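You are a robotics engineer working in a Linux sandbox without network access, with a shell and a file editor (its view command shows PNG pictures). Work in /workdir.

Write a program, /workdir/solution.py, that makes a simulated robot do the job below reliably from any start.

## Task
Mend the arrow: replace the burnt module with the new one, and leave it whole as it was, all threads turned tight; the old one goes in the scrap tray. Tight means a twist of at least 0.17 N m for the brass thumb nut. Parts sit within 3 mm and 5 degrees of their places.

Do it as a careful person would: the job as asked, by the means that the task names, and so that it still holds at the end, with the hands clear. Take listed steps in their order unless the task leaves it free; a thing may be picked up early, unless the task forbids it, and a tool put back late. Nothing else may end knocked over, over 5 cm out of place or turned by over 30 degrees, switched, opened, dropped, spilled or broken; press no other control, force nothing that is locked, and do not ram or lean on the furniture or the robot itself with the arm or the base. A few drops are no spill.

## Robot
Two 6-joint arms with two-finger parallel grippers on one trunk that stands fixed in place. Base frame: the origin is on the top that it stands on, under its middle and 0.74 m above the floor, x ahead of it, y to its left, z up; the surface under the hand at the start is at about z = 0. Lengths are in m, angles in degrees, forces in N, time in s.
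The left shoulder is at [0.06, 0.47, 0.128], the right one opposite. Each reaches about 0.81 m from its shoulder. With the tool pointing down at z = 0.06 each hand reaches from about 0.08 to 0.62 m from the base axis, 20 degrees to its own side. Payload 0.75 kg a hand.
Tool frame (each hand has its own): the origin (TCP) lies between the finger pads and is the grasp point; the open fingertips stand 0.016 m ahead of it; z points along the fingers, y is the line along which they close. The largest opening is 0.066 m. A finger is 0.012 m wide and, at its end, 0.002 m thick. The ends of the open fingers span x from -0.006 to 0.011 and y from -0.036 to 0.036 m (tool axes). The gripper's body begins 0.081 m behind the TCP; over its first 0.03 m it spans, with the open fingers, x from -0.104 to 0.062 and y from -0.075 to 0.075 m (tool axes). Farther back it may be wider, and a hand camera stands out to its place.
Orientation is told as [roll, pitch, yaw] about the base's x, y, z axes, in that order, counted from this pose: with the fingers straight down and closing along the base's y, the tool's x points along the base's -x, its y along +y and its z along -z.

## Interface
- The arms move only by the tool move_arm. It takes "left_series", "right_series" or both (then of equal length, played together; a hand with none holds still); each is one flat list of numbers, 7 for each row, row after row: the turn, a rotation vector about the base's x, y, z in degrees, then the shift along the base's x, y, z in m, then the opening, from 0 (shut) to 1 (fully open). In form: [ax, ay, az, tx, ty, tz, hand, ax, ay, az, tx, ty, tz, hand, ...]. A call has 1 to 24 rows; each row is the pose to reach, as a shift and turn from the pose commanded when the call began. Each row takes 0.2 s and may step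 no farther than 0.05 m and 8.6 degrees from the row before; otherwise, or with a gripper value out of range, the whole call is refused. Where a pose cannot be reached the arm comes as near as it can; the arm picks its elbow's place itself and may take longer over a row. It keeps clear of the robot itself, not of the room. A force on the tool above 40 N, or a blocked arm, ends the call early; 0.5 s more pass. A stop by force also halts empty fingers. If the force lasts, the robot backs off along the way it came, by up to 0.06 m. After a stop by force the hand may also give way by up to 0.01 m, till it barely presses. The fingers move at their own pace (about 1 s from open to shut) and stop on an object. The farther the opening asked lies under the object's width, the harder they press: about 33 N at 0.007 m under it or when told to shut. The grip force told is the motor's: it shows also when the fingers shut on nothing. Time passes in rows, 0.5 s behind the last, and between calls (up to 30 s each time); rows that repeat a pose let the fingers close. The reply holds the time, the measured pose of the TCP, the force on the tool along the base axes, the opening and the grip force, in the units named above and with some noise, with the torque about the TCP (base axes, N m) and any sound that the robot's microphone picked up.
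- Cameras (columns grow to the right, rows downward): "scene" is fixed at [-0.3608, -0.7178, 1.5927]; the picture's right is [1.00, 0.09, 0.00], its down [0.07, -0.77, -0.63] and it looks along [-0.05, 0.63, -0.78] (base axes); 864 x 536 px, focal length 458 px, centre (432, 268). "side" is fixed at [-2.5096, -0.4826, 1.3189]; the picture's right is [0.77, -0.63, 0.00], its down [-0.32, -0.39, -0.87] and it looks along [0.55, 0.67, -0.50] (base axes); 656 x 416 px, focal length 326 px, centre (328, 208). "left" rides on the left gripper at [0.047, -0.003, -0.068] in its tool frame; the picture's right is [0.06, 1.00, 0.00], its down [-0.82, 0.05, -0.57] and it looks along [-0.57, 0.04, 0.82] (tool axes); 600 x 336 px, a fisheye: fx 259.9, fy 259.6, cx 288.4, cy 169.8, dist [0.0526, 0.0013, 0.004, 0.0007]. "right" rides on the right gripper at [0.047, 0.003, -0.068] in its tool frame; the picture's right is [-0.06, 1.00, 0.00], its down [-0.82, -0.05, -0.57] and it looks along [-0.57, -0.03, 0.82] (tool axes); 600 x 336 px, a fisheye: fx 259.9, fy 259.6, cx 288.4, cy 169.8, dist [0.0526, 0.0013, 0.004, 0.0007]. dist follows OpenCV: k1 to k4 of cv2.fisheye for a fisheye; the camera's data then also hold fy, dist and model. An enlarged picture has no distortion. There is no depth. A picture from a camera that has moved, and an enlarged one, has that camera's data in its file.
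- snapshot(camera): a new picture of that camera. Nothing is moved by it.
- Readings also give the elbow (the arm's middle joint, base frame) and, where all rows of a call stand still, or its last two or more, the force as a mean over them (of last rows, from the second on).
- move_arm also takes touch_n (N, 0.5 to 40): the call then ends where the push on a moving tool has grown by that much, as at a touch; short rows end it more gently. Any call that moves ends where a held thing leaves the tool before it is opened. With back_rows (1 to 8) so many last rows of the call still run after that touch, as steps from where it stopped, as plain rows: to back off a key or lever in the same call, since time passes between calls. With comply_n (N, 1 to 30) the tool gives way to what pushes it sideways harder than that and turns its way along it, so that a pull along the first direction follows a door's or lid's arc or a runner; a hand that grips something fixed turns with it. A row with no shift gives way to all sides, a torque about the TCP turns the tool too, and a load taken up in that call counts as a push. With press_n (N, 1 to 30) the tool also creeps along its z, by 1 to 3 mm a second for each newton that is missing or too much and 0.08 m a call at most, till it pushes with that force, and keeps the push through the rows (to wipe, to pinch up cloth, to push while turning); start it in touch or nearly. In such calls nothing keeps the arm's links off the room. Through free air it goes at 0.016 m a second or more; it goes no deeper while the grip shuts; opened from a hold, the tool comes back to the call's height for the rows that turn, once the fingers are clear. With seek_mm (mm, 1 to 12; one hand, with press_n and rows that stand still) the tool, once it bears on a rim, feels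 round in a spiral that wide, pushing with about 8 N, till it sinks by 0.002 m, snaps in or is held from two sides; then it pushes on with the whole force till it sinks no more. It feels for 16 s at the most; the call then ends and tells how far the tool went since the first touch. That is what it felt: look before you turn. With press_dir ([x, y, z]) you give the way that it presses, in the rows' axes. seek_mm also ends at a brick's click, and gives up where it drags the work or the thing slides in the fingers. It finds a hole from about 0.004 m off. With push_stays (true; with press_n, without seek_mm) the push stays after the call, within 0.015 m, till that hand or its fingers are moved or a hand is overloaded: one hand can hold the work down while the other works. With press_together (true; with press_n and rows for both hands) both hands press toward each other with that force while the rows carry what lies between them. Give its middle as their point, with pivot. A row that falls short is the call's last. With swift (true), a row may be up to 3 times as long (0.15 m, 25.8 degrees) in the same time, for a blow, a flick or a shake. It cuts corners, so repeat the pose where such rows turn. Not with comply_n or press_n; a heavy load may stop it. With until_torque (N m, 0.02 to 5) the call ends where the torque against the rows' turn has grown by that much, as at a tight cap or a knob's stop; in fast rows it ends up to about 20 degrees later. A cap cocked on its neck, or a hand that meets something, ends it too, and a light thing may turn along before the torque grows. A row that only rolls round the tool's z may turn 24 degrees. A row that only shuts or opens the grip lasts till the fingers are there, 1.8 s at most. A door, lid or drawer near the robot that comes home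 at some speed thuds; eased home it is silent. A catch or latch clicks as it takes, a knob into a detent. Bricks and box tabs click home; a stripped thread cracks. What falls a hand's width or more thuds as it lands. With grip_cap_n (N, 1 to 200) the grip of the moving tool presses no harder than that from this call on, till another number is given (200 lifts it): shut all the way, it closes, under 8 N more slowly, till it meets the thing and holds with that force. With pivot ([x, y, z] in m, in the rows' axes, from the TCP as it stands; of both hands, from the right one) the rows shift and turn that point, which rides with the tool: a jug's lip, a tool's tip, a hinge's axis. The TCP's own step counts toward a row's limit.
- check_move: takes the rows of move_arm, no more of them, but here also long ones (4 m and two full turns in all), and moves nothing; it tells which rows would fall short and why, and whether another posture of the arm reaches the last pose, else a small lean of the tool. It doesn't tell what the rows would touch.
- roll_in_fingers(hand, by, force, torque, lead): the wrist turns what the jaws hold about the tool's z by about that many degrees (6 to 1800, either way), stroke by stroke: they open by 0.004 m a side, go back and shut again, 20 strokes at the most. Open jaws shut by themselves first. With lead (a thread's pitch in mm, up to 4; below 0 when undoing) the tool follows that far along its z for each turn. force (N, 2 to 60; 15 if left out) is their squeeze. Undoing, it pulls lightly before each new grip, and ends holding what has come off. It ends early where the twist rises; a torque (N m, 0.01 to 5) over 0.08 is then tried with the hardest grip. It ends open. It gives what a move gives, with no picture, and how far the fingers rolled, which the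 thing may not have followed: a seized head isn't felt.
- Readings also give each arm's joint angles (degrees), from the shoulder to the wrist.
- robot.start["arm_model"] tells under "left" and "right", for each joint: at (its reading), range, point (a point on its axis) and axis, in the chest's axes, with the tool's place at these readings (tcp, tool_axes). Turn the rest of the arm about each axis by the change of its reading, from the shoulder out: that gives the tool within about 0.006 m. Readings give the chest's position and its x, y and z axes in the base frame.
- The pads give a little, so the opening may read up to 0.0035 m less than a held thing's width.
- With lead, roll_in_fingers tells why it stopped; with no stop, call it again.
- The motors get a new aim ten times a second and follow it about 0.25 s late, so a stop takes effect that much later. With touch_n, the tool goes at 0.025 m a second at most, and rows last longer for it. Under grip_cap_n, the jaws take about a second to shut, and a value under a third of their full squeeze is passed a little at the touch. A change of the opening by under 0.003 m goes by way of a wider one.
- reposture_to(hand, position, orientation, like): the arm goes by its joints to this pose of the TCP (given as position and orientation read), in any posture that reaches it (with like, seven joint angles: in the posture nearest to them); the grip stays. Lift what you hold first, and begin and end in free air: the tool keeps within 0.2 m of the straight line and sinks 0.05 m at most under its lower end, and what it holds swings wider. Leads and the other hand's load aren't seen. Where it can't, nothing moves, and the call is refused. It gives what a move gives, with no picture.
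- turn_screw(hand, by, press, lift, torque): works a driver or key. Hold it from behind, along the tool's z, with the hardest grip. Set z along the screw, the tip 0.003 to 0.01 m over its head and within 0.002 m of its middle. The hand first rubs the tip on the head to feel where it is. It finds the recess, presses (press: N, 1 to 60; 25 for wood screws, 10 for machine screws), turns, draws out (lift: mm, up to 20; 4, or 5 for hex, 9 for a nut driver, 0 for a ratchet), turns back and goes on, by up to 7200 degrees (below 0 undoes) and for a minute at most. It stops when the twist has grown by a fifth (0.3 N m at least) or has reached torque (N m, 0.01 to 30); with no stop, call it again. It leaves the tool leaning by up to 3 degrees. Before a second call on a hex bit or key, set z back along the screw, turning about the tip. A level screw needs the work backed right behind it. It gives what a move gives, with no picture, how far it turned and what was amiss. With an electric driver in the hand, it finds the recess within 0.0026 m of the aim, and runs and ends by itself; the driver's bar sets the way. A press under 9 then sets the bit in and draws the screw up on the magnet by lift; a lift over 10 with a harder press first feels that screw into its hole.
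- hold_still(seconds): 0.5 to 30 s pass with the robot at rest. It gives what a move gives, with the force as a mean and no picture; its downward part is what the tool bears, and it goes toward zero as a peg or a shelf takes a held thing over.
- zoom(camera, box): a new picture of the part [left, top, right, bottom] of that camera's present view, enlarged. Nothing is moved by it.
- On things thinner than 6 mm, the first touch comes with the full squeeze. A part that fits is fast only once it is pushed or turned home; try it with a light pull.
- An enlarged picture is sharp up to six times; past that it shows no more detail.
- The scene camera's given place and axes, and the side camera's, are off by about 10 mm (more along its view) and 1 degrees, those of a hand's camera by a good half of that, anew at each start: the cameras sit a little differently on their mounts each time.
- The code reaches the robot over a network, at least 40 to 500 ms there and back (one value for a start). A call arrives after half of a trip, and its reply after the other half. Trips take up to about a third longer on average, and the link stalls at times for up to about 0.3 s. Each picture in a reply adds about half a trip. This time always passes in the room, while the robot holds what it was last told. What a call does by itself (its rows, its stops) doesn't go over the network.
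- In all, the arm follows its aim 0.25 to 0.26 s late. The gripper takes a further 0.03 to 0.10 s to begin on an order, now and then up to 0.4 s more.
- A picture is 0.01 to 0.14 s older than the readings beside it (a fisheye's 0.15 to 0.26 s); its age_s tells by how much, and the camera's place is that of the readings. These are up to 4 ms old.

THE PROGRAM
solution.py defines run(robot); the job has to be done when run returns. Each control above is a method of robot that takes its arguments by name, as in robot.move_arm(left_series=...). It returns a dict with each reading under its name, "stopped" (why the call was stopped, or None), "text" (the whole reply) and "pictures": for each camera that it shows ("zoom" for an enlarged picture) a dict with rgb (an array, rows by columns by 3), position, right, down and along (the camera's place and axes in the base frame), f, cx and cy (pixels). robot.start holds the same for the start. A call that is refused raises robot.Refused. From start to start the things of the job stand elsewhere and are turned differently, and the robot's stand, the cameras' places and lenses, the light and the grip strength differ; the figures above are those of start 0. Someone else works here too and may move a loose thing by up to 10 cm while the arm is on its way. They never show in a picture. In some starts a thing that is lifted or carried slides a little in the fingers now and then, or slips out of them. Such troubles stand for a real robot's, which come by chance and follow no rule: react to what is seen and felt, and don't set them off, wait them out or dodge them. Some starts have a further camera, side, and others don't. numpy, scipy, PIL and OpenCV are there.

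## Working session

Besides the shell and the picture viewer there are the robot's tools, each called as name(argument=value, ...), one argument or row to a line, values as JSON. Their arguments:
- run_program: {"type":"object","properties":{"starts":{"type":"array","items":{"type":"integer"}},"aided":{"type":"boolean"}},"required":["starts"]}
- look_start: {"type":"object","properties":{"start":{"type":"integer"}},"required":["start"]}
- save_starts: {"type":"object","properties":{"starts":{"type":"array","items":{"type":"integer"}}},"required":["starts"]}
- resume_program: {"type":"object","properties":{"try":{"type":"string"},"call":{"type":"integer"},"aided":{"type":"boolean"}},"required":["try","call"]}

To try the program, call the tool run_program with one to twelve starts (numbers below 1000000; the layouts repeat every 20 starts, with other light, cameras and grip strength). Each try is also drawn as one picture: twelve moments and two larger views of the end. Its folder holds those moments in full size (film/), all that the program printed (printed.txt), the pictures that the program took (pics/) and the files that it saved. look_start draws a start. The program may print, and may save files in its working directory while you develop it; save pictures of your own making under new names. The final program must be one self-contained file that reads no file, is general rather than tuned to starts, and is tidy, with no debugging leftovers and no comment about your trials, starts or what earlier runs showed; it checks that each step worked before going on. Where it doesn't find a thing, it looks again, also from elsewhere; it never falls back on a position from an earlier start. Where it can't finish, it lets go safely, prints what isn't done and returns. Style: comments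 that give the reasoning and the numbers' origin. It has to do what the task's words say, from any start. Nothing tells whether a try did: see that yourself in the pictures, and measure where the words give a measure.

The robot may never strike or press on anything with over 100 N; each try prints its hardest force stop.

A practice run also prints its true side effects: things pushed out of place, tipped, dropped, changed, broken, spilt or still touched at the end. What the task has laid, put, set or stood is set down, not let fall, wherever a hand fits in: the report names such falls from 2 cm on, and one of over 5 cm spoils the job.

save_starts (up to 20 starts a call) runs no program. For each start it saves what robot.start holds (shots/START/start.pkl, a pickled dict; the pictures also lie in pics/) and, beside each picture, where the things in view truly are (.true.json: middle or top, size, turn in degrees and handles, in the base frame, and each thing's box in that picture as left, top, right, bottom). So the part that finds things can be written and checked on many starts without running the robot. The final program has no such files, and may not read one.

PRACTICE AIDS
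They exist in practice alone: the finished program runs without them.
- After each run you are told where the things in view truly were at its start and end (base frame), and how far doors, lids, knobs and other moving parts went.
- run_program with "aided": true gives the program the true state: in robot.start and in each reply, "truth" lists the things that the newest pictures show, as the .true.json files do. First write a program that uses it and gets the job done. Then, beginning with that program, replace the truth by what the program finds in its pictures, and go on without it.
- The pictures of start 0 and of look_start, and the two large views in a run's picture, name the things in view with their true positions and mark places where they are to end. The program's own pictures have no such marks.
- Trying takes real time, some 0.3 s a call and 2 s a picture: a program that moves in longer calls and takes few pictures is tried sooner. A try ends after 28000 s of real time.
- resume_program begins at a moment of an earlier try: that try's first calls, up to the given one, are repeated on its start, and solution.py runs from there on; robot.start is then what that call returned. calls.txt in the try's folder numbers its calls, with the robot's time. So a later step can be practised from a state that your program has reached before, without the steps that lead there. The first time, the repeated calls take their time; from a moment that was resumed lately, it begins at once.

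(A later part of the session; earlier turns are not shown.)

```bash
cd /workdir/dev; wc -l a_base.py b_vision.py c_things.py d_arm.py e_job.py f_steps.py devwrap.py; cat mk.sh; cat a_base.py; cat d_arm.py
```

```text
  101 a_base.py
  294 b_vision.py
  254 c_things.py
  254 d_arm.py
  337 e_job.py
  402 f_steps.py
   86 devwrap.py
 1728 total
#!/bin/bash
# mk.sh "cfg" [extra.py]   |   mk.sh final
cd /workdir/dev
if [ "$1" = final ]; then cat a_base.py b_vision.py c_things.py d_arm.py e_job.py f_steps.py > ../solution.py
else (cat a_base.py b_vision.py c_things.py d_arm.py e_job.py f_steps.py $2; sed "s/^#CFG/$1/" devwrap.py) > ../solution.py; fi
python3 -m py_compile ../solution.py && wc -l ../solution.py
from functools import lru_cache
from itertools import product

import cv2
import numpy as np
from scipy.ndimage import map_coordinates
from scipy.optimize import least_squares
from scipy.spatial.transform import Rotation

MM = 0.001
DEG = np.pi / 180


class Trouble(Exception):
    """A step has not worked; the text says what was seen or felt."""


class Slipped(Trouble):
    """The thing that a hand held has left its fingers."""


class Moved(Trouble):
    """A thing is no longer where it was seen."""


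# ---------------------------------------------------------------- poses (4 x 4 matrices)

def frame(turn=np.eye(3), place=(0, 0, 0)):
    pose = np.eye(4)
    pose[:3, :3], pose[:3, 3] = turn, place
    return pose


def shift(x=0.0, y=0.0, z=0.0):
    return frame(place=(x, y, z))


def spin(x=0.0, y=0.0, z=0.0):
    return frame(Rotation.from_rotvec([x, y, z]).as_matrix())


def flat(x, y, yaw, z=0.0):
    return shift(x, y, z) @ spin(z=yaw)


def nudge(six):
    return shift(*six[:3]) @ spin(*six[3:])


def inverse(pose):
    return frame(pose[:3, :3].T, -pose[:3, :3].T @ pose[:3, 3])


def apply(pose, points):
    return np.asarray(points, float) @ pose[:3, :3].T + pose[:3, 3]


def gap(to, origin):
    """Shift and rotation vector that lead from one pose to another, in their common axes."""
    turn = Rotation.from_matrix(to[:3, :3] @ origin[:3, :3].T).as_rotvec()
    return np.r_[to[:3, 3] - origin[:3, 3], turn]


def amounts(*six):
    """Three lengths in mm and three angles in degrees, as m and radians."""
    return np.array(six) * np.repeat([MM, DEG], 3)


def apart(a, b):
    """One measure for the distance between two poses: a turn counts as its arc 0.1 m out."""
    return norm(gap(a, b) * np.repeat([1, 0.1], 3))


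def yaw_of(pose):
    return np.arctan2(pose[1, 0], pose[0, 0])


def wrap(angle):
    return (angle + np.pi) % (2 * np.pi) - np.pi


def norm(vector):
    return float(np.linalg.norm(vector))


def orthonormal(columns):
    u, _, v = np.linalg.svd(np.array(columns, float).T)
    return u @ v


DOWN = spin(y=np.pi)        # the tool with its fingers straight down, closing along y


def leaning(point, heading, lean, yaw):
    """The tool's pose at a point: fingers down, turned by yaw, then leant towards a heading."""
    return shift(*point) @ spin(z=heading) @ spin(y=lean) @ spin(z=yaw - heading) @ DOWN


def read_pose(reply, side):
    turn = Rotation.from_euler('xyz', reply[side + '_orientation'], degrees=True).as_matrix()
    return frame(turn @ DOWN[:3, :3], reply[side + '_position'])


# ---------------------------------------------------------------- the arms

JOINTS = [0, 1, 3, 4, 5, 6]     # the third of the seven listed joints is a dummy
# Measured in slow sweeps: a joint only starts to move once its command leads by this much ...
DEAD_BAND = np.array([0.25, 0.6, 0.25, 0.06, 0.03, 0.2]) * DEG
# ... and beyond that its motor pushes with so many N m for each radian of lead.
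STIFFNESS = np.array([100, 190, 240, 100, 100, 11.0])
# The links as arm_model gives them; the upper arm is cranked at the elbow.
UPPER_ARM, FOREARM, HAND, CRANK = 0.3058, 0.3, 0.1997, 11.2 * DEG
FULL_OPENING = 66 * MM
TIPS = shift(z=16 * MM)         # the fingertips in the tool's frame
ROLL = np.eye(6)[5]             # the joint that rolls the tool


class Arm:
    """One arm, moved in true poses. The joints' zero errors (`offset`) and the camera's place on
    the hand (`mount`) are measured at the start. `lead` is how far each joint's command is ahead
    of the joint; moves take up the friction's dead band by it, so that small steps come out true.
    `load` is the thing in its fingers, and `held` that thing's pose in the tool's frame."""

    def __init__(self, robot, side, sounds):
        self.robot, self.side, self.sounds = robot, side, sounds
        model = robot.start['arm_model'][side]
        chest = frame(orthonormal(robot.start['chest axes']), robot.start['chest position'])
        self.at = np.array(model['at'])[JOINTS] * DEG
        self.range = np.array(model['range'])[JOINTS] * DEG
        self.points = apply(chest, np.array(model['point'])[JOINTS])
        self.axes = np.array([chest[:3, :3] @ model['axis'][j] / norm(model['axis'][j]) for j in JOINTS])
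        self.home = chest @ frame(orthonormal(model['tool_axes']), model['tcp'])
        self.shoulder = self.points[1]
        self.offset, self.lead, self.grip = np.zeros(6), np.zeros(6), 1.0
        self.other = self.load = self.held = self.width = self.white = None
        self.calibrated = self.pressing = False
        self.q = self.at
        self.read(robot.start)
        self.command = self.joints_for(frame(DOWN[:3, :3], self.pose[:3, 3]), self.q)
        self.mount = inverse(self.pose) @ View(robot.start['pictures'][side]).pose

    def kinematics(self, q):
        """The tool's pose at these joint angles, and its Jacobian."""
        pose, axes, points = np.eye(4), [], []
        for axis, point, turn in zip(self.axes, self.points,
                                     Rotation.from_rotvec(self.axes * (q - self.at)[:, None]).as_matrix()):
            axes.append(pose[:3, :3] @ axis)
            points.append(apply(pose, point))
            pose = pose @ frame(turn, point - turn @ point)
        pose = pose @ self.home
        return pose, np.hstack([np.cross(axes, pose[:3, 3] - np.array(points)), axes]).T

    def joints_for(self, pose, q):
        for _ in range(40):
            now, jacobian = self.kinematics(q)
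            miss = gap(pose, now)
            if abs(miss).max() < 1e-6:
                return q
            step = np.linalg.solve(jacobian.T @ jacobian + 1e-6 * np.eye(6), jacobian.T @ miss)
            q = q + step / max(1.0, abs(step).max() / 0.35)
        return None

    def posture(self, pose):
        """The joint readings that put the tool at a true pose, elbow up, or None if there are none.
        A nearly straight elbow (under 20 degrees) moves the tool too coarsely to count."""
        x, y, z = apply(pose, [0, 0, -HAND]) - self.shoulder
        bend = (x * x + y * y + z * z - UPPER_ARM ** 2 - FOREARM ** 2) / (2 * UPPER_ARM * FOREARM)
        if abs(bend) >= 1:
            return None
        pan, bend = np.arctan2(y, x), np.arccos(bend)
        lift = np.arctan2(np.hypot(x, y), z) - np.arctan2(FOREARM * np.sin(bend), UPPER_ARM + FOREARM * np.cos(bend))
        hand = (inverse(spin(z=pan) @ spin(y=lift + bend)) @ pose)[:3, :3]
        twist = wrap(2 * np.arctan2(hand[1, 2], hand[0, 2])) / 2
        hand = spin(z=-twist)[:3, :3] @ hand
        pitch, roll, way = np.arctan2(hand[0, 2], hand[2, 2]), np.arctan2(hand[1, 0], hand[1, 1]), self.axes[0, 2]
        q = self.joints_for(pose, np.array([way * pan, lift - CRANK, bend + CRANK, way * twist, pitch, way * roll]))
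        if q is None:
            return None
        q = wrap(q - self.offset)
        fits = (q > self.range[:, 0] + 4 * DEG).all() and (q < self.range[:, 1] - 4 * DEG).all()
        return q if fits and q[2] > 20 * DEG else None

    def pose_at(self, q):
        return self.kinematics(q + self.offset)[0]

    @property
    def pose(self):
        return self.pose_at(self.q)

    def read(self, reply):
        angles = np.array(reply[self.side + '_joint angles'])[JOINTS] * DEG
        finer = self.joints_for(read_pose(reply, self.side), angles)     # the pose has more digits
        self.q = finer if finer is not None and abs(finer - angles).max() < 0.5 * DEG else angles
        self.opening = reply[self.side + '_opening']
        self.force, self.torque = (np.array(reply[self.side + name]) for name in ('_wrist_force', '_wrist_torque'))
        if self.load:
            self.load.pose = self.pose @ self.held

    def call(self, control, **arguments):
        reply = getattr(self.robot, control)(**arguments)
        if reply.get('heard'):
            self.sounds.append(reply['heard'])
        if self.side + '_opening' in reply:
            self.read(reply)
            self.other.read(reply)
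        return reply

    def look(self, box=None):
        if box is None:
            view = View(self.call('snapshot', camera=self.side)['pictures'][self.side], self.white)
        else:
            view = View(self.call('zoom', camera=self.side, box=box)['pictures']['zoom'], self.white)
        view.arm, view.q, view.pose = self, self.q, self.pose @ self.mount
        view.doubt = amounts(2, 2, 1.5, 0.4, 0.4, 0.4) if self.calibrated else amounts(12, 12, 12, 3.5, 3.5, 3.5)
        mask_fingers(view, self.mount, self.opening)
        return view

    def send(self, targets, **options):
        """Play joint targets as rows, and tell why they were stopped, if they were. Rows count from
        the commanded pose, so that is kept track of; it lies off the readings by the joints' lead
        and by a sag that changes slowly."""
        sag = self.command - self.q - self.lead
        began = self.q + self.lead
        ends, targets = [began] + list(targets), []
        for a, b in zip(ends, ends[1:]):        # a row may go 0.05 m and 8.6 degrees, a pure roll 24
            d = gap(self.kinematics(b + sag)[0], self.kinematics(a + sag)[0])
            turn = max(norm(d[3:]), abs(b - a).max()) / (7.5 * DEG if abs(b - a)[:5].max() > 1e-9 else 21 * DEG)
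            count = int(max(norm(d[:3]) / 0.045, turn)) + 1
            targets += [a + (b - a) * k / count for k in range(1, count + 1)]
        for first in range(0, len(targets), 24):
            origin, rows = self.kinematics(self.command)[0], []
            for q in targets[first:first + 24]:
                d = gap(self.kinematics(q + sag)[0], origin)
                rows += [float(v) for v in (*(d[3:] / DEG), *d[:3], self.grip)]
            series = {self.side + '_series': rows}
            if self.other.pressing:             # a hand without rows would stop pressing
                series[self.other.side + '_series'] = [0, 0, 0, 0, 0, 0, self.other.grip] * (len(rows) // 7)
            stopped = self.call('move_arm', **series, **options)['stopped']
            self.command = q + sag
            if stopped:     # the command is left where the tool is: on the rows' line, or else as read
                line = np.vstack([np.linspace(a, b, 8) for a, b in zip([began] + targets, targets)])
                nearest = line[np.argmin([apart(self.pose_at(q), self.pose) for q in line])]
                self.command = nearest + sag if 'line' in stopped else self.q
            self.lead = self.command - sag - self.q
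            if self.load and self.opening < self.width - 5 * MM:
                thing, self.load = self.load, None
                self.ease()
                raise Slipped(f'the {thing.name} slipped out of the fingers')
            if stopped:
                return stopped
        return None

    def ease(self):
        """Take the command back to within the dead band, so that the arm pushes on nothing."""
        self.pressing = False
        if (abs(self.lead) > 1.01 * DEAD_BAND).any():
            self.send([self.q + self.lead * 0.5] + [self.q + np.clip(self.lead, -DEAD_BAND, DEAD_BAND)] * 2)
            self.lead = np.clip(self.lead, -DEAD_BAND, DEAD_BAND)

    def led(self, path):
        """Targets for a path of joint readings: each joint's command leads by its dead band in
        the direction in which it is going."""
        lead, targets = np.clip(self.lead, -DEAD_BAND, DEAD_BAND), []
        for last, q in zip([self.q] + path, path):
            lead = np.clip(lead + 20 * (q - last), -DEAD_BAND, DEAD_BAND)
            targets.append(q + lead)
        return targets

    def follow(self, path, wait=2, **options):
        """Go through joint readings in free air."""
        start, targets = self.q, self.led(path)
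        stopped = self.send(targets + targets[-1:] * wait, **options)
        if stopped:
            self.ease()
            raise Trouble(f'the {self.side} arm met something: {stopped}')
        # A joint that has been dragged along lags by its dead band; the rest is the arm's sag.
        lead = targets[-1] - path[-1]
        dragged = (abs(self.q - start) > 0.12 * DEG) & (abs(lead) > 0.99 * DEAD_BAND) & ((self.q - start) * lead > 0)
        self.lead = np.where(dragged, lead, np.clip(self.lead, -DEAD_BAND, DEAD_BAND))
        if abs(self.command - self.q - self.lead).max() > 2.5 * DEG:    # no sag is that large: the track was lost
            self.command = self.q + self.lead

    def line(self, start, goal, step):
        """Joint readings that take the tool's origin along a straight line. The wrist's joints turn
        evenly on the way, so they stay within their ranges and off the stretched wrist."""
        end = self.posture(goal)
        if end is None:
            raise Trouble(f'the {self.side} hand does not reach {goal[:3, 3].round(3).tolist()}')
        a, b = self.pose_at(start)[:3, 3], goal[:3, 3]
        count = int(max(norm(b - a) / step, abs(end - start).max() / (7 * DEG))) + 1
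        path = []
        for k in range(1, count + 1):
            q = start + (end - start) * k / count
            for _ in range(4):
                pose, jacobian = self.kinematics(q + self.offset)
                q[:3] += np.linalg.solve(jacobian[:3, :3], a + (b - a) * k / count - pose[:3, 3])
            path.append(q)
        return path

    def move(self, goal, step=6 * MM, **options):
        self.follow(self.line(self.q, goal, step), **options)

    def rise(self, height, step=6 * MM):
        self.move(shift(z=height) @ self.pose, step)

    def settle(self, goal, within=0.5 * MM, height=1.5 * MM, point=TIPS):
        """Correct small misses until the readings put a point of the tool at its goal. The big joints
        stick and slip by 1 to 2 mm, so the last of a sideways miss is taken out by leaning the wrist."""
        for _ in range(10):
            miss = gap(goal @ point, self.pose @ point)
            upright = norm(miss[3:5]) < 1.2 * DEG
            if upright and norm(miss[:2]) < within and abs(miss[2]) < height and abs(miss[5]) < 0.5 * DEG:
                return
            if not upright or norm(miss[:2]) > 3.5 * MM:
                self.move(goal, 3 * MM)
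                continue
            pose, jacobian = self.kinematics(self.q + self.offset)
            jacobian[:3] += np.cross(jacobian[3:].T, pose[:3, :3] @ point[:3, 3]).T
            change = np.linalg.solve(jacobian, np.eye(6)[2] * miss[2] * 0.8 * (abs(miss[2]) > height))
            left = miss - jacobian @ change
            change[3:] += np.linalg.solve(jacobian[[0, 1, 5], 3:], left[[0, 1, 5]] * 0.85)
            self.follow([self.q + change], wait=1)

    def set_down(self, depth):
        """Lower the tool until it bears on something that is expected `depth` below it. The arm is
        soft, about 1 N for each mm, so a command a few mm too deep makes a gentle contact."""
        start, reached = self.pose, self.q
        for beyond in (4, 7, 10, 13, 16):
            goal = shift(z=-depth - beyond * MM) @ start
            path = self.line(reached, goal, 2 * MM)
            targets = self.led(path)
            self.send(targets + targets[-1:] * 2)
            reached = path[-1]
            if self.pose[2, 3] - goal[2, 3] > 3 * MM:
                break

    def press(self, force, rows=3):
        """Push downward with about that many newtons (upward, if below zero) from where the tool is."""
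        torques = self.kinematics(self.q + self.offset)[1][2] * -force
        push = torques / STIFFNESS + DEAD_BAND * np.clip(torques / 0.3, -1, 1)
        stopped = self.send(list(np.linspace(self.q + self.lead, self.q + push, rows + 1)[1:]) + [self.q + push])
        if stopped:
            raise Trouble(f'the {self.side} arm was stopped while it pressed: {stopped}')

    def roll(self, angle, step=20 * DEG, **options):
        """Turn the last joint alone by that angle, whatever the others are pushing with."""
        start, count = self.q + self.lead, int(abs(angle) / step) + 1
        return self.send([start + ROLL * angle * min(k / count, 1) for k in range(1, count + 2)], **options)

    def set_grip(self, opening, force=200):
        """Open or shut the fingers where they are; that takes about a second."""
        self.grip = min(1.0, opening / FULL_OPENING)
        if opening:
            self.load = None
        self.send([self.q + self.lead] * 6, grip_cap_n=force)
```

```bash
cd /workdir/dev; cat b_vision.py
```

```text
# ---------------------------------------------------------------- pictures

LIGHT, YELLOW, BLUE, RED = range(4)     # the channels in which edges are sought


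class View:
    """One picture with its lens. `pose` (camera in the world) and `masked` (pixels covered
    by the fingers) are filled in by the arm that took it."""

    def __init__(self, data, white=None):
        self.focal = np.array([data['f'], data.get('fy', data['f'])])
        self.middle = np.array([data['cx'], data['cy']]) - 0.5
        self.dist = data.get('dist')
        self.pose = frame(orthonormal([data['right'], data['down'], data['along']]), data['position'])
        rgb = data['rgb'].astype(np.float32)
        self.size = np.array(rgb.shape[1::-1])
        self.masked, self.doubt = np.zeros(rgb.shape[:2], bool), np.zeros(6)
        if white is None:
            # The pale bench fills most of the brighter part of a wide view, so it serves as the
            # white reference against exposure and colour cast.
            grey = rgb.mean(2)
            low, high = np.percentile(grey, [72, 92])
            white = np.maximum(np.median(rgb[(grey >= low) & (grey <= high)], axis=0), 20)
        self.white, self.rgb = white, rgb / np.float32(white)
        r, g, b = self.rgb.transpose(2, 0, 1)
        self.channels = np.stack([(r + g + b) / 3, (r + g) / 2 - b, b - r, r - g])

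    def project(self, points):
        """Pixels of points that are given in the camera's frame."""
        xy, z = points[..., :2], points[..., 2]
        if self.dist is None:
            scale = 1 / np.maximum(z, 1e-4)
        else:
            r = np.linalg.norm(xy, axis=-1) + 1e-12
            t = np.arctan2(r, z)
            scale = t * np.polyval([*self.dist[::-1], 1], t * t) / r
        return xy * scale[..., None] * self.focal + self.middle

    def pixels(self, points):
        return self.project(apply(inverse(self.pose), points))

    def shows(self, pixels):
        inside = ((pixels > 3) & (pixels < self.size - 4)).all(-1)
        if self.dist is not None:       # a fisheye's picture is black beyond about 67 degrees
            inside &= np.linalg.norm((pixels - self.middle) / self.focal, axis=-1) < 1.17
        i = np.clip(np.round(pixels), 0, self.size - 1).astype(int)
        return inside & ~self.masked[i[..., 1], i[..., 0]]

    def sample(self, channel, pixels):
        where = [np.broadcast_to(channel, pixels.shape[:-1]), pixels[..., 1], pixels[..., 0]]
        return map_coordinates(self.channels, where, order=1, mode='nearest')


# An edge model is a table with one row for each point on an edge: its place (3), the edge's
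# direction (3), a direction across it (3), and its look (3). The look is a channel, whether that
# rises (+1) or falls (-1) across the edge or may do either (0), and the least step that counts.

def edge(a, b, across, look, step=2 * MM):
    a, b = np.array(a, float), np.array(b, float)
    count = max(2, int(norm(b - a) / step) + 1)
    rest = np.r_[(b - a) / norm(b - a), across, look]
    return np.hstack([np.linspace(a, b, count), np.tile(rest, (count, 1))])


def ring(centre, radius, look, count=40):
    t = np.arange(count) * 2 * np.pi / count
    out = np.c_[np.cos(t), np.sin(t), 0 * t]
    return np.hstack([np.array(centre) + radius * out, np.cross([0, 0, 1], out), out, np.tile(look, (count, 1))])


def bar_outline(eye, a, b, section, look, step=2 * MM):
    """The two outline edges, seen from `eye`, of a convex section that runs from a to b."""
    a, b, section = np.array(a, float), np.array(b, float), np.array(section, float)
    along = (b - a) / norm(b - a)
    rays = a + section - eye
    rays -= np.outer(rays @ along, along)
    ahead = rays.mean(0)
    bearing = np.arctan2(rays @ np.cross(along, ahead), rays @ ahead)
    return np.vstack([edge(a + section[i], b + section[i], way * np.cross(along, rays[i]) / norm(rays[i]), look, step)
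                      for i, way in ((bearing.argmax(), 1), (bearing.argmin(), -1))])


def outline(eye, corners, look, count=70):
    """The outline of a convex body with these corners, seen from `eye`."""
    rays = corners - eye
    ahead = np.clip(0, rays.min(0), rays.max(0)) + 1e-6 * rays.mean(0)
    right = np.cross(ahead, [0.6, 0.7, 0.1])
    plane = np.c_[rays @ right * norm(ahead), rays @ np.cross(ahead, right)] / (rays @ ahead)[:, None]
    hull = cv2.convexHull(np.float32(plane / abs(plane).max() * 1000), returnPoints=False)[:, 0]
    loop = rays[np.r_[hull, hull[0]]]
    far = np.linalg.norm(loop, axis=1)
    reached = np.r_[0, np.cumsum(np.linalg.norm(np.diff(loop / far[:, None], axis=0), axis=1))]
    i, part = np.divmod(np.interp((np.arange(count) + 0.5) / count * reached[-1], reached, np.arange(len(loop))), 1)
    i = i.astype(int)
    sides = loop[i + 1] - loop[i]
    along = sides / np.linalg.norm(sides, axis=1, keepdims=True)
    points = loop[i] + sides * part[:, None]
    return np.hstack([eye + points, along, np.cross(along, points) / far[i, None], np.tile(look, (count, 1))])


def rounded(width, length, radius, z, count=5):
    """The corners of a level oblong with rounded corners."""
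    quarter = np.linspace(0, np.pi / 2, count)
    arc = np.c_[width / 2 - radius * (1 - np.cos(quarter)), length / 2 - radius * (1 - np.sin(quarter)), z + 0 * quarter]
    return np.vstack([arc * [x, y, 1] for x in (1, -1) for y in (1, -1)])


def behind_box(eye, points, pose, size, margin=0.0):
    """Which points a box (standing on the origin of `pose`) hides from the eye."""
    back = inverse(pose @ shift(z=size[2] / 2))
    eye, half = apply(back, eye), np.array(size) / 2 + margin
    rays = apply(back, points) - eye
    rays[abs(rays) < 1e-9] = 1e-9
    a, b = (-half - eye) / rays, (half - eye) / rays
    enter, leave = np.minimum(a, b).max(1), np.maximum(a, b).min(1)
    return (enter < leave) & (enter < 0.99) & (leave > 0)


def edge_normals(view, pose, rows):
    """Where the rows fall in the picture, with unit vectors along and across each edge."""
    points = apply(pose, rows[:, :3])
    pixels = view.project(points)
    along, across = (view.project(points + 1e-4 * rows[:, i:i + 3] @ pose[:3, :3].T) - pixels for i in (3, 6))
    along /= np.linalg.norm(along, axis=1, keepdims=True) + 1e-12
    normal = along[:, ::-1] * [-1, 1]
    normal *= np.where((normal * across).sum(1) < 0, -1, 1)[:, None]
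    return pixels, along, normal


def seek_edges(view, pose, rows, reach):
    """For each row, the likeliest step in the picture within about `reach` pixels of it."""
    pixels, along, normal = edge_normals(view, pose, rows)
    steps = np.arange(-int(1.5 * reach) - 3, int(1.5 * reach) + 4.0)
    spots = (pixels[:, None, None] + normal[:, None, None] * steps[:, None, None]
             + along[:, None, None] * np.array([-1.5, 0, 1.5])[:, None])
    profile = view.sample(rows[:, 9, None, None], spots).mean(2)
    slope = profile[:, 2:] - profile[:, :-2]
    sign = np.where(rows[:, 10:11] == 0, np.sign(slope[:, 1:-1]), rows[:, 10:11])
    left, top, right = slope[:, :-2] * sign, slope[:, 1:-1] * sign, slope[:, 2:] * sign
    strength = np.clip((left + right) / rows[:, 11:] - 0.5, 0, 1) * (top >= right) * (top > left)
    score = strength * np.sqrt(np.maximum(top, 0)) * np.exp(-0.5 * (steps[2:-2] / reach) ** 2)
    best = np.arange(len(rows)), score.argmax(1)
    left, top, right = left[best], top[best], right[best]
    offset = steps[best[1] + 2] + np.clip(0.5 * (left - right) / np.minimum(left - 2 * top + right, -1e-9), -0.5, 0.5)
    return pixels + normal * offset[:, None], normal, strength[best]


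class Fit:
    """A model's pose in the world, as found in pictures. `share` is the part of its visible
    edge points that lie on an edge, and `count` their number."""

    def __init__(self, pose, share, count, covariance):
        self.pose, self.share, self.count, self.covariance = pose, share, count, covariance


def visible_rows(view, model, pose, hidden_by):
    rows = model(apply(inverse(pose), view.pose[:3, 3]))
    points = apply(pose, rows[:, :3])
    keep = view.shows(view.pixels(points))
    for box in hidden_by:
        keep &= ~behind_box(view.pose[:3, 3], points, *box, margin=1.0 * MM)
    return rows[keep]


def search(view, model, guess, doubt, hidden_by, seed):
    """Draw poses round a guess, keep those whose edges have most contrast, and draw anew round
    them, ever more finely. This takes a fit past the wrong edges that lie near the right ones."""
    draw, mean, to_camera = np.random.default_rng(seed), np.zeros(6), inverse(view.pose)
    spread, weight = doubt, np.linalg.inv(doubt)
    for _ in range(9):
        rows = visible_rows(view, model, guess @ nudge(mean), hidden_by)
        rows = rows[::len(rows) // 110 + 1]
        if len(rows) < 5:
            break
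        x = mean + draw.standard_normal((700, 6)) @ np.linalg.cholesky(spread).T
        moved = np.einsum('kij,nj->kni', Rotation.from_rotvec(x[:, 3:]).as_matrix(), rows[:, :3]) + x[:, None, :3]
        pixels = view.project(apply(to_camera @ guess, moved))
        normal = edge_normals(view, to_camera @ guess @ nudge(mean), rows)[2]
        width = max(0.5 * np.median((pixels * normal).sum(2).std(0)), 0.006 * view.focal[0])
        blurred = np.array([cv2.blur(c, (2 * int(width * 0.7) + 1,) * 2) for c in view.channels])
        outer, inner = (np.clip(np.round(pixels + way * width * normal), 0, view.size - 1).astype(int) for way in (1, -1))
        channel = rows[:, 9].astype(int)
        step = blurred[channel, outer[..., 1], outer[..., 0]] - blurred[channel, inner[..., 1], inner[..., 0]]
        step = np.where(rows[:, 10] == 0, abs(step) / 2, step * rows[:, 10])
        score = (np.clip(step / rows[:, 11], -1, 2) * view.shows(pixels)).mean(1) - 0.004 * ((x @ weight) * x).sum(1)
        best = x[np.argsort(-score)[:35]]
        mean, spread = best.mean(0), np.cov(best.T) + 0.15 * spread
        if width <= 0.006 * view.focal[0]:
            break
    return mean


def fit_edges(shots, guess, doubt, x, hidden_by):
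    """Move a model from the pose `guess` nudged by x until its edges lie on those of the pictures."""
    prior = np.linalg.inv(doubt)
    for angle in (0.025, 0.015, 0.009, 0.006, 0.006):     # how far off edges are sought, in radians
        pose, found = guess @ nudge(x), []
        for view, model in shots:
            rows, to_camera = visible_rows(view, model, pose, hidden_by), inverse(view.pose)
            if len(rows):
                found.append((view, to_camera, rows, *seek_edges(view, to_camera @ pose, rows, angle * view.focal[0])))
        if not found:
            return Fit(guess, 0.0, 0, doubt)

        def misses(six):        # in radians, so that enlarged pictures count alike
            moved = guess @ nudge(six)
            return np.concatenate([((view.project(apply(to_camera @ moved, rows[:, :3])) - spot) * normal).sum(1)
                                   / view.focal[0] for view, to_camera, rows, spot, normal, _ in found])

        strength = np.concatenate([f[-1] for f in found])
        miss = misses(x)
        slopes = np.stack([misses(x + 1e-6 * unit) - miss for unit in np.eye(6)], 1) / 1e-6
        for k in range(5):
            scale = max(0.002, angle / (1.5 + k))
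            # Neighbouring points err together, so five of them count as one.
            weight = strength / (1 + (miss / scale) ** 2) ** 2 / scale ** 2 / 5
            information = slopes.T @ (slopes * weight[:, None]) + prior
            change = -np.linalg.solve(information, slopes.T @ (weight * miss) + prior @ x)
            x, miss = x + change, miss + slopes @ change
    good = (abs(miss) < 0.004) & (strength > 0.2)
    return Fit(guess @ nudge(x), good.mean(), int(good.sum()), np.linalg.inv(information))


def locate(shots, guess, axes, freedom, hidden_by=(), tries=3):
    """The best fit of a model near a guess.

    shots: pairs of a view and a model (a function of the eye's place in the model's frame), all
    taken from one place; freedom: how far the thing may be from the guess, along and about the
    axes of the pose `axes`; hidden_by: (pose, size) of boxes that may stand in the way."""
    view, model = shots[0]
    doubt = 1e-10 * np.eye(6)
    for pivot, amounts in ((axes, freedom), (view.pose, view.doubt)):
        pivot = inverse(guess) @ pivot
        turn = pivot[:3, :3]
        lever = np.block([[turn, np.cross(pivot[:3, 3], turn.T).T], [np.zeros((3, 3)), turn]]) * amounts
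        doubt += lever @ lever.T
    fits = [fit_edges(shots, guess, doubt, np.zeros(6), hidden_by)]
    for seed in range(tries):
        if seed and max(fit.share for fit in fits) > 0.9:
            break
        fits.append(fit_edges(shots, guess, doubt, search(view, model, guess, doubt, hidden_by, seed), hidden_by))
    return max(fits, key=lambda fit: fit.share * fit.count)


def grid(*axes):
    return np.stack(np.meshgrid(*axes, indexing='ij'), -1).reshape(-1, len(axes))


# The outline of one finger in the tool's frame, y counted outward from its pad. It was
# triangulated from pictures at several openings: the outer edge on the camera's side, the tip,
# and the pad's edge on the far side.
FINGER_BACK = np.array([(8.4, 1.55, 16), (14.29, 15.16, -14)]) * MM
FINGER_TIP = np.array([(8.4, -0.05, 16), (-1.4, -0.1, 16)]) * MM
FINGER_FAR = np.array([(-1.4, -0.14, 16), (-16.14, 4.02, -24)]) * MM
# A generous polygon round all that a finger covers in its hand's picture.
FINGER_COVER = np.array([(-2.5, -1, 16), (9.5, -1, 17), (9.5, 2, 17), (17, 17, -17), (25, 17, -30), (25, 120, -30),
                         (0, 120, -90), (-40, 7, -90)]) * MM


def on_finger(points, way, opening):
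    return (points + [0, opening / 2, 0]) * [1, way, 1]


def finger_model(opening):
    rows = []
    for way in (1, -1):
        for ends, part, out, step in ((FINGER_BACK, (0.05, 0.9), (1, 0, 0), 1.2), (FINGER_TIP, (0.2, 0.8), (0, -way, 0), 0.5),
                                      (FINGER_FAR, (0.05, 1.0), (0, -way, 0), 1.5)):
            a, b = on_finger(ends, way, opening)
            rows.append(edge(a + (b - a) * part[0], a + (b - a) * part[1], out, (LIGHT, 1, 0.1), step * MM))
    return lambda eye: np.vstack(rows)


def find_mount(pictures, told):
    """The camera's true pose in the tool's frame, from (view, opening) pairs that show the bare
    fingers. The told mount is off by some 5 mm and half a degree."""
    shots = []
    for view, opening in pictures:
        view.pose, view.doubt, view.masked = told, np.zeros(6), np.zeros_like(view.masked)
        shots.append((view, finger_model(opening)))
    fit = locate(shots, np.eye(4), told, amounts(7, 7, 7, 0.7, 0.7, 0.7), tries=5)
    return inverse(fit.pose) @ told, fit


def mask_fingers(view, mount, opening):
    mask = np.zeros(view.masked.shape, np.uint8)
    for way in (1, -1):
        corners = on_finger(FINGER_COVER, way, opening)
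        outline = np.vstack([np.linspace(a, b, 12) for a, b in zip(corners, np.roll(corners, -1, 0))])
        pixels = np.clip(view.project(apply(inverse(mount), outline)), -5000, 5000)
        cv2.fillPoly(mask, [pixels.round().astype(np.int32)], 1)
    view.masked = mask > 0
```

```bash
cd /workdir/dev; cat c_things.py
```

```text
# ---------------------------------------------------------------- the things

CELL = 2 * MM                               # of the maps of the bench
MAP_X = np.arange(-0.06, 0.62, CELL)        # all of the bench that the hands can work on
MAP_Y = np.arange(-0.50, 0.50, CELL)
MAP = grid(MAP_X, MAP_Y).reshape(len(MAP_X), len(MAP_Y), 2)


def from_above(view, height):
    """The picture's channels on a level plane, as maps over MAP_X and MAP_Y, and where it shows it."""
    pixels = view.pixels(grid(MAP_X, MAP_Y, [height])).reshape(len(MAP_X), len(MAP_Y), 2)
    return [cv2.remap(c, pixels.astype(np.float32), None, cv2.INTER_LINEAR) for c in view.channels], view.shows(pixels)


def ramp(values, low, high):
    return np.clip((values - low) / (high - low), 0, 1).astype(np.float32)


def oblong(width, length, x=0.0, y=0.0):
    return np.array([(-1, -1), (1, -1), (1, 1), (-1, 1)]) * [width / 2, length / 2] + [x, y]


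def patch(size):
    """The pattern of a plain patch with other colours round it, as weighted polygons."""
    return [(oblong(*size[:2] + 30 * MM), -0.25), (oblong(*size[:2] + 6 * MM), 0), (oblong(*size[:2]), 1)]


def matches(layers, yaws, count):
    """The best places and turns for a pattern. layers: pairs of a map and the polygons sought in it."""
    half = int(max(np.linalg.norm(corners, axis=1).max() for _, shapes in layers for corners, _ in shapes) / CELL) + 1
    best = np.full(layers[0][0].shape, -np.inf, np.float32)
    turn = np.zeros_like(best)
    for yaw in yaws:
        score = 0
        for values, shapes in layers:
            tile = np.zeros((2 * half + 1,) * 2, np.float32)
            for corners, weight in shapes:
                cells = apply(spin(z=yaw), np.pad(corners, ((0, 0), (0, 1))))[:, 1::-1] / CELL + half
                cv2.fillPoly(tile, [np.round(cells * 16).astype(np.int32)], float(weight), shift=4)
            score = score + cv2.filter2D(values, -1, tile / np.maximum(tile, 0).sum(), borderType=cv2.BORDER_CONSTANT)
        turn[score > best] = yaw
        best = np.maximum(best, score)
    found = []
    while len(found) < count and best.max() / len(layers) > 0.15:
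        i, j = np.unravel_index(best.argmax(), best.shape)
        found.append(flat(MAP_X[i], MAP_Y[j], turn[i, j]))
        cv2.circle(best, (int(j), int(i)), half * 2 // 3, -np.inf, -1)
    return found


def turned_over(size):
    return shift(z=size[2]) @ spin(y=np.pi)


class Thing:
    """A part of the job. Its frame has its origin in the middle of its underside. `pose` is where it
    was last seen, and `seat` its place on the board while it sits there. All sizes were measured
    by fitting these models to pictures from several sides."""

    rests = [np.eye(4)]                 # the ways in which it can lie
    yaws = np.arange(0, 180, 10) * DEG  # the turns in which its pattern is sought
    least = 28                          # so many points of its outline have to be seen
    round, squeeze = False, 200         # if it may be gripped from any side; the grip's limit in N

    def __init__(self, seat=None):
        self.seat, self.pose = seat, None

    @property
    def middle(self):
        return apply(self.pose, [0, 0, self.size[2] / 2])

    @property
    def upright(self):
        return self.pose[2, 2] > 0.75

    def boxes(self):
        return [(self.pose, self.size)]

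    def grasps(self, leans):
        """Tool poses in its frame, each with the width that it grips and a cost (a length)."""
        up = abs(self.pose[2, :3]).argmax()
        across = [i for i in range(3) if i != up]
        # The fingertips end 11 mm under its top, but at least 4 mm over what it lies on.
        depth = np.clip(self.size[up] - 11 * MM, 4 * MM, 12 * MM)
        base = flat(*self.middle[:2], np.arctan2(*self.pose[1::-1, across[0]]), self.middle[2] - self.size[up] / 2)
        for lean, turn in product(leans, range(0, 360, 45 if self.round and up == 2 else 90)):
            width = self.size[across[turn % 180 == 0]]
            hand = spin(z=turn * DEG) @ spin(y=lean * DEG) @ DOWN
            pad, *corners = apply(hand, np.array([(0, 0, 9), (-3, 0, 16), (9, 0, 16)]) * MM)
            if width < 56 * MM:
                hand = base @ shift(-pad[0], -pad[1], depth - min(corner[2] for corner in corners)) @ hand
                yield inverse(self.pose) @ hand, width, abs(lean) * 0.25 * MM + 0.2 * (width - min(self.size[across]))

    def guesses(self, view, where):
        """Its poses where its colours and its shape show in the picture, within the map `where`."""
        for rest in self.rests:
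            size = abs(rest[:3, :3] @ self.size)
            maps, seen = from_above(view, 0.7 * max(size[2], 0.024))
            layers = [(tint * (seen & where), shapes) for tint, shapes in self.pattern(maps, size)]
            for place in matches(layers, self.yaws, 2):
                yield place @ shift(z=size[2] / 2) @ rest @ shift(z=-self.size[2] / 2)

    def faced(self, view):
        """Set the pose the right way round where the outline leaves that open. Tells if it could."""
        return True


class Board(Thing):
    """Its x runs from the arrow to the hood; the parts sit on it with the same axes."""

    name, size, yaws = 'sign', np.array([240, 132, 12]) * MM, np.arange(0, 360, 8) * DEG
    least = 55
    SOCKET, HOOD, NUT = shift(75 * MM, 15 * MM, 12 * MM), shift(75 * MM, 0, 12 * MM), shift(75 * MM, -25 * MM, 40 * MM)
    # The arrow's strokes: 8.4 mm wide and 16 mm high, with a half-round top.
    STROKES = np.array([[(-68, 18.1), (12, 18.1)], [(-68, -18.1), (12, -18.1)],
                        [(-112.6, 0), (-64.1, 47)], [(-112.6, 0), (-64.1, -47)]]) * MM

    def boxes(self):
        """The plate, the socket's frame, the stud and the strokes."""
        boxes = [(np.eye(4), self.size), (self.SOCKET, np.array([31, 53, 5]) * MM),
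                 (shift(*self.NUT[:2, 3]), np.array([6, 6, 47]) * MM)]
        boxes += [(flat(*(a + b) / 2, np.arctan2(*(b - a)[::-1])), np.array([norm(b - a) + 6 * MM, 9 * MM, 28 * MM]))
                  for a, b in self.STROKES]
        return [(self.pose @ pose, size) for pose, size in boxes]

    def model(self, eye):
        up, bars = np.array([0, 0, 1.0]), []
        for a, b in np.pad(self.STROKES, ((0, 0), (0, 0), (0, 1))):
            along = (b - a) / norm(b - a)
            section = [(np.cross(up, along) * 4.2 * np.cos(t) + up * z) * MM
                       for t in np.linspace(0, np.pi, 9) for z in (12, 24.1 + 4.2 * np.sin(t))]
            bars.append(bar_outline(eye, a + along * 12 * MM, b - along * 5 * MM, section, (YELLOW, -1, 0.15), 3 * MM))
        for out in np.array([(1, 0, 0), (-1, 0, 0), (0, 1, 0), (0, -1, 0)]):
            inner, half = abs(out) @ [12.4, 23.4, 0], np.cross(up, out) * (abs(out) @ [21, 10, 0]) * MM
            section = [(out * (inner + x) + up * z) * MM for x, z in ((0, 0), (3.1, 0), (3.1, 5), (2, 5), (0, 3.5))]
            bars.append(bar_outline(eye, self.SOCKET[:3, 3] - half, self.SOCKET[:3, 3] + half, section, (LIGHT, -1, 0.15), 3 * MM))
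        bars = np.vstack(bars)
        plate = np.vstack([rounded(*self.size[:2], 12 * MM, z) for z in (0, self.size[2])])
        return np.vstack([outline(eye, plate, (LIGHT, 1, 0.13), 200), bars[bars[:, 2] > 14 * MM]])     # feet lie in shadow

    def pattern(self, maps, size):
        strokes = [(np.array([a + side, b + side, b - side, a - side]), 1) for a, b in self.STROKES
                   for side in [(b - a)[::-1] * [-1, 1] / norm(b - a) * 6 * MM]]
        plate = oblong(*size[:2])
        return [(cv2.GaussianBlur(ramp(maps[YELLOW], 0.12, 0.3), (0, 0), 1.5), [(plate, -0.15)] + strokes),
                (ramp(maps[LIGHT], 0.9, 0.6) - 0.5, [(plate * 1.25, -1), (plate, 1)])]


class Tray(Thing):
    name, size, least, FLOOR = 'scrap tray', np.array([110, 90, 24]) * MM, 55, 4 * MM

    def boxes(self):
        """Its floor and its four walls."""
        boxes = [(self.pose, np.r_[self.size[:2], self.FLOOR])]
        for i, way in product((0, 1), (1, -1)):
            wall = np.where(np.arange(3) == i, 8 * MM, self.size)
            boxes.append((self.pose @ shift(*(self.size - wall) / 2 * way), wall))
        return boxes

    def model(self, eye):
        corners = [rounded(*self.size[:2] - narrower * MM, 10 * MM, z * MM) for narrower, z in ((5, 0), (0, 21.5), (0, 24))]
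        return outline(eye, np.vstack(corners), (RED, -1, 0.1), 120)

    def pattern(self, maps, size):
        return [(ramp(maps[RED], 0.1, 0.2), patch(size))]


class Hood(Thing):
    name, size, yaws = 'hood', np.array([48, 92, 28]) * MM, np.arange(0, 360, 10) * DEG
    least, squeeze = 60, 20         # it is hollow, so it is gripped lightly

    def model(self, eye):
        """Its top: the rim, the hole for the stud and the six slits. The top is bluer than the bench
        and lighter than the board, so the rim is sought in both channels."""
        top = self.size[2]
        rows = [outline(eye, rounded(*self.size[:2], 0.1 * MM, top, 2), look, 50) for look in ((LIGHT, 0, 0.08), (BLUE, -1, 0.04))]
        rows.append(ring([0, -25 * MM, top], 4.2 * MM, (LIGHT, 1, 0.15), 16))
        for y in (3.35 + 6 * np.arange(6)) * MM:
            for way in (1, -1):
                rows.append(edge([-12 * MM, y + way * MM, top], [12 * MM, y + way * MM, top], (0, way, 0), (LIGHT, 1, 0.15), 8 * MM))
        return np.vstack(rows)

    def pattern(self, maps, size):
        slits = cv2.morphologyEx(maps[LIGHT], cv2.MORPH_BLACKHAT, np.ones((3, 3)))
        return [(ramp(maps[BLUE], 0.02, 0.08) * ramp(maps[LIGHT], 0.45, 0.65), patch(size)),
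                (ramp(slits, 0.05, 0.15), [(oblong(*size[:2] - 8 * MM), -0.5), (oblong(28 * MM, 32 * MM, 0, 18 * MM), 1)])]


class Nut(Thing):
    name, size, rests = 'thumb nut', np.array([24.6, 24.6, 14]) * MM, [np.eye(4), spin(y=np.pi / 2)]
    round = True

    def model(self, eye):
        corners = [ring([0, 0, z * MM], r * MM, (0, 0, 0), 32)[:, :3] for r, z in ((11.5, 0), (12.3, 0.8), (12.3, 13.2), (11.5, 14))]
        face = ring([0, 0, self.size[2] * (eye[2] > self.size[2] / 2)], 11.7 * MM, (LIGHT, 0, 0.04), 30)
        return np.vstack([outline(eye, np.vstack(corners), (YELLOW, -1, 0.1), 60), face])

    def pattern(self, maps, size):
        return [(ramp(maps[YELLOW], 0.1, 0.2) * ramp(maps[RED], 0.0, 0.05), patch(size))]


class Module(Thing):
    size, rests = np.array([24, 46, 19]) * MM, [np.eye(4), spin(y=np.pi / 2), spin(x=np.pi / 2)]

    def model(self, eye):
        width, length, height = self.size
        corners = [rounded(width - 2 * inset, length - 2 * inset, 1.4 * MM - inset, z, 3)
                   for inset, rise in np.array([(1.4, 0), (0.4, 0.4), (0, 1.4)]) * MM for z in (rise, height - rise)]
        return outline(eye, np.vstack(corners), self.look)


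class BurntModule(Module):
    name, look = 'burnt module', (LIGHT, 1, 0.06)

    def pattern(self, maps, size):
        return [(ramp(maps[LIGHT], 0.45, 0.3) * ramp(maps[BLUE], 0.04, 0.01) * ramp(maps[RED], 0.15, 0.08), patch(size))]


class NewModule(Module):
    name, look = 'new module', (BLUE, -1, 0.1)
    # "12 V" over "2 A", as strokes on its top (mm). The print reads upright from the module's -y end.
    PRINT = [[(-9.2, 7.7), (-7.3, 8.7), (-7.3, 2.9), (-9.3, 2.9), (-5.3, 2.9)], [(3.3, 8.8), (6.2, 2.7), (9, 8.8)],
             [(-4, 7.5), (-2.2, 8.6), (-0.5, 7.2), (-4, 2.9), (0, 2.9)], [(1, -7.5), (3.6, -1.3), (6.2, -7.5)],
             [(-6.6, -2.6), (-4.8, -1.5), (-3.1, -2.9), (-6.6, -7.2), (-2.6, -7.2)], [(2, -5.4), (5.2, -5.4)]]

    def pattern(self, maps, size):
        return [(ramp(maps[BLUE], 0.15, 0.3), patch(size))]

    def faced(self, view):
        """The print on its top tells which way round it is."""
        scale, reach = 3 / MM, np.array([11.5, 11.5]) * MM
        ink = np.zeros((np.round(2 * reach * scale) + 1).astype(int), np.float32)
        for stroke in self.PRINT:
            cv2.polylines(ink, [np.round((np.array(stroke)[:, ::-1] * MM + reach) * scale).astype(np.int32)], False, 1.0, 3)
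        ink = cv2.GaussianBlur(ink, (0, 0), 1.2)[3:-3, 3:-3]
        points = grid(*[np.linspace(-r, r, n + 6) for r, n in zip(reach, ink.shape)], [self.size[2]])
        over = turned_over(self.size)
        for pose in (self.pose, self.pose @ over):
            eye = apply(inverse(pose), view.pose[:3, 3]) - [0, 0, self.size[2]]
            pixels = view.pixels(apply(pose, points))
            if eye[2] < 0.4 * norm(eye) or view.shows(pixels).mean() < 0.8:
                continue
            blue = view.sample(BLUE, pixels).reshape(np.add(ink.shape, 6))
            pale = cv2.morphologyEx(blue, cv2.MORPH_BLACKHAT, np.ones((13, 13)))
            scores = [cv2.matchTemplate(pale, np.ascontiguousarray(ink[::way, ::way]), cv2.TM_CCOEFF_NORMED).max() for way in (1, -1)]
            if max(scores) > 0.45 and abs(scores[0] - scores[1]) > 0.12:
                self.pose = pose @ spin(z=np.pi * np.argmax(scores))
                return True
            if np.percentile(blue, 5) > 0.15 and np.percentile(pale, 95) < 0.04:        # plain blue, and no glare
                self.pose = pose @ over
                return True
        return False
```

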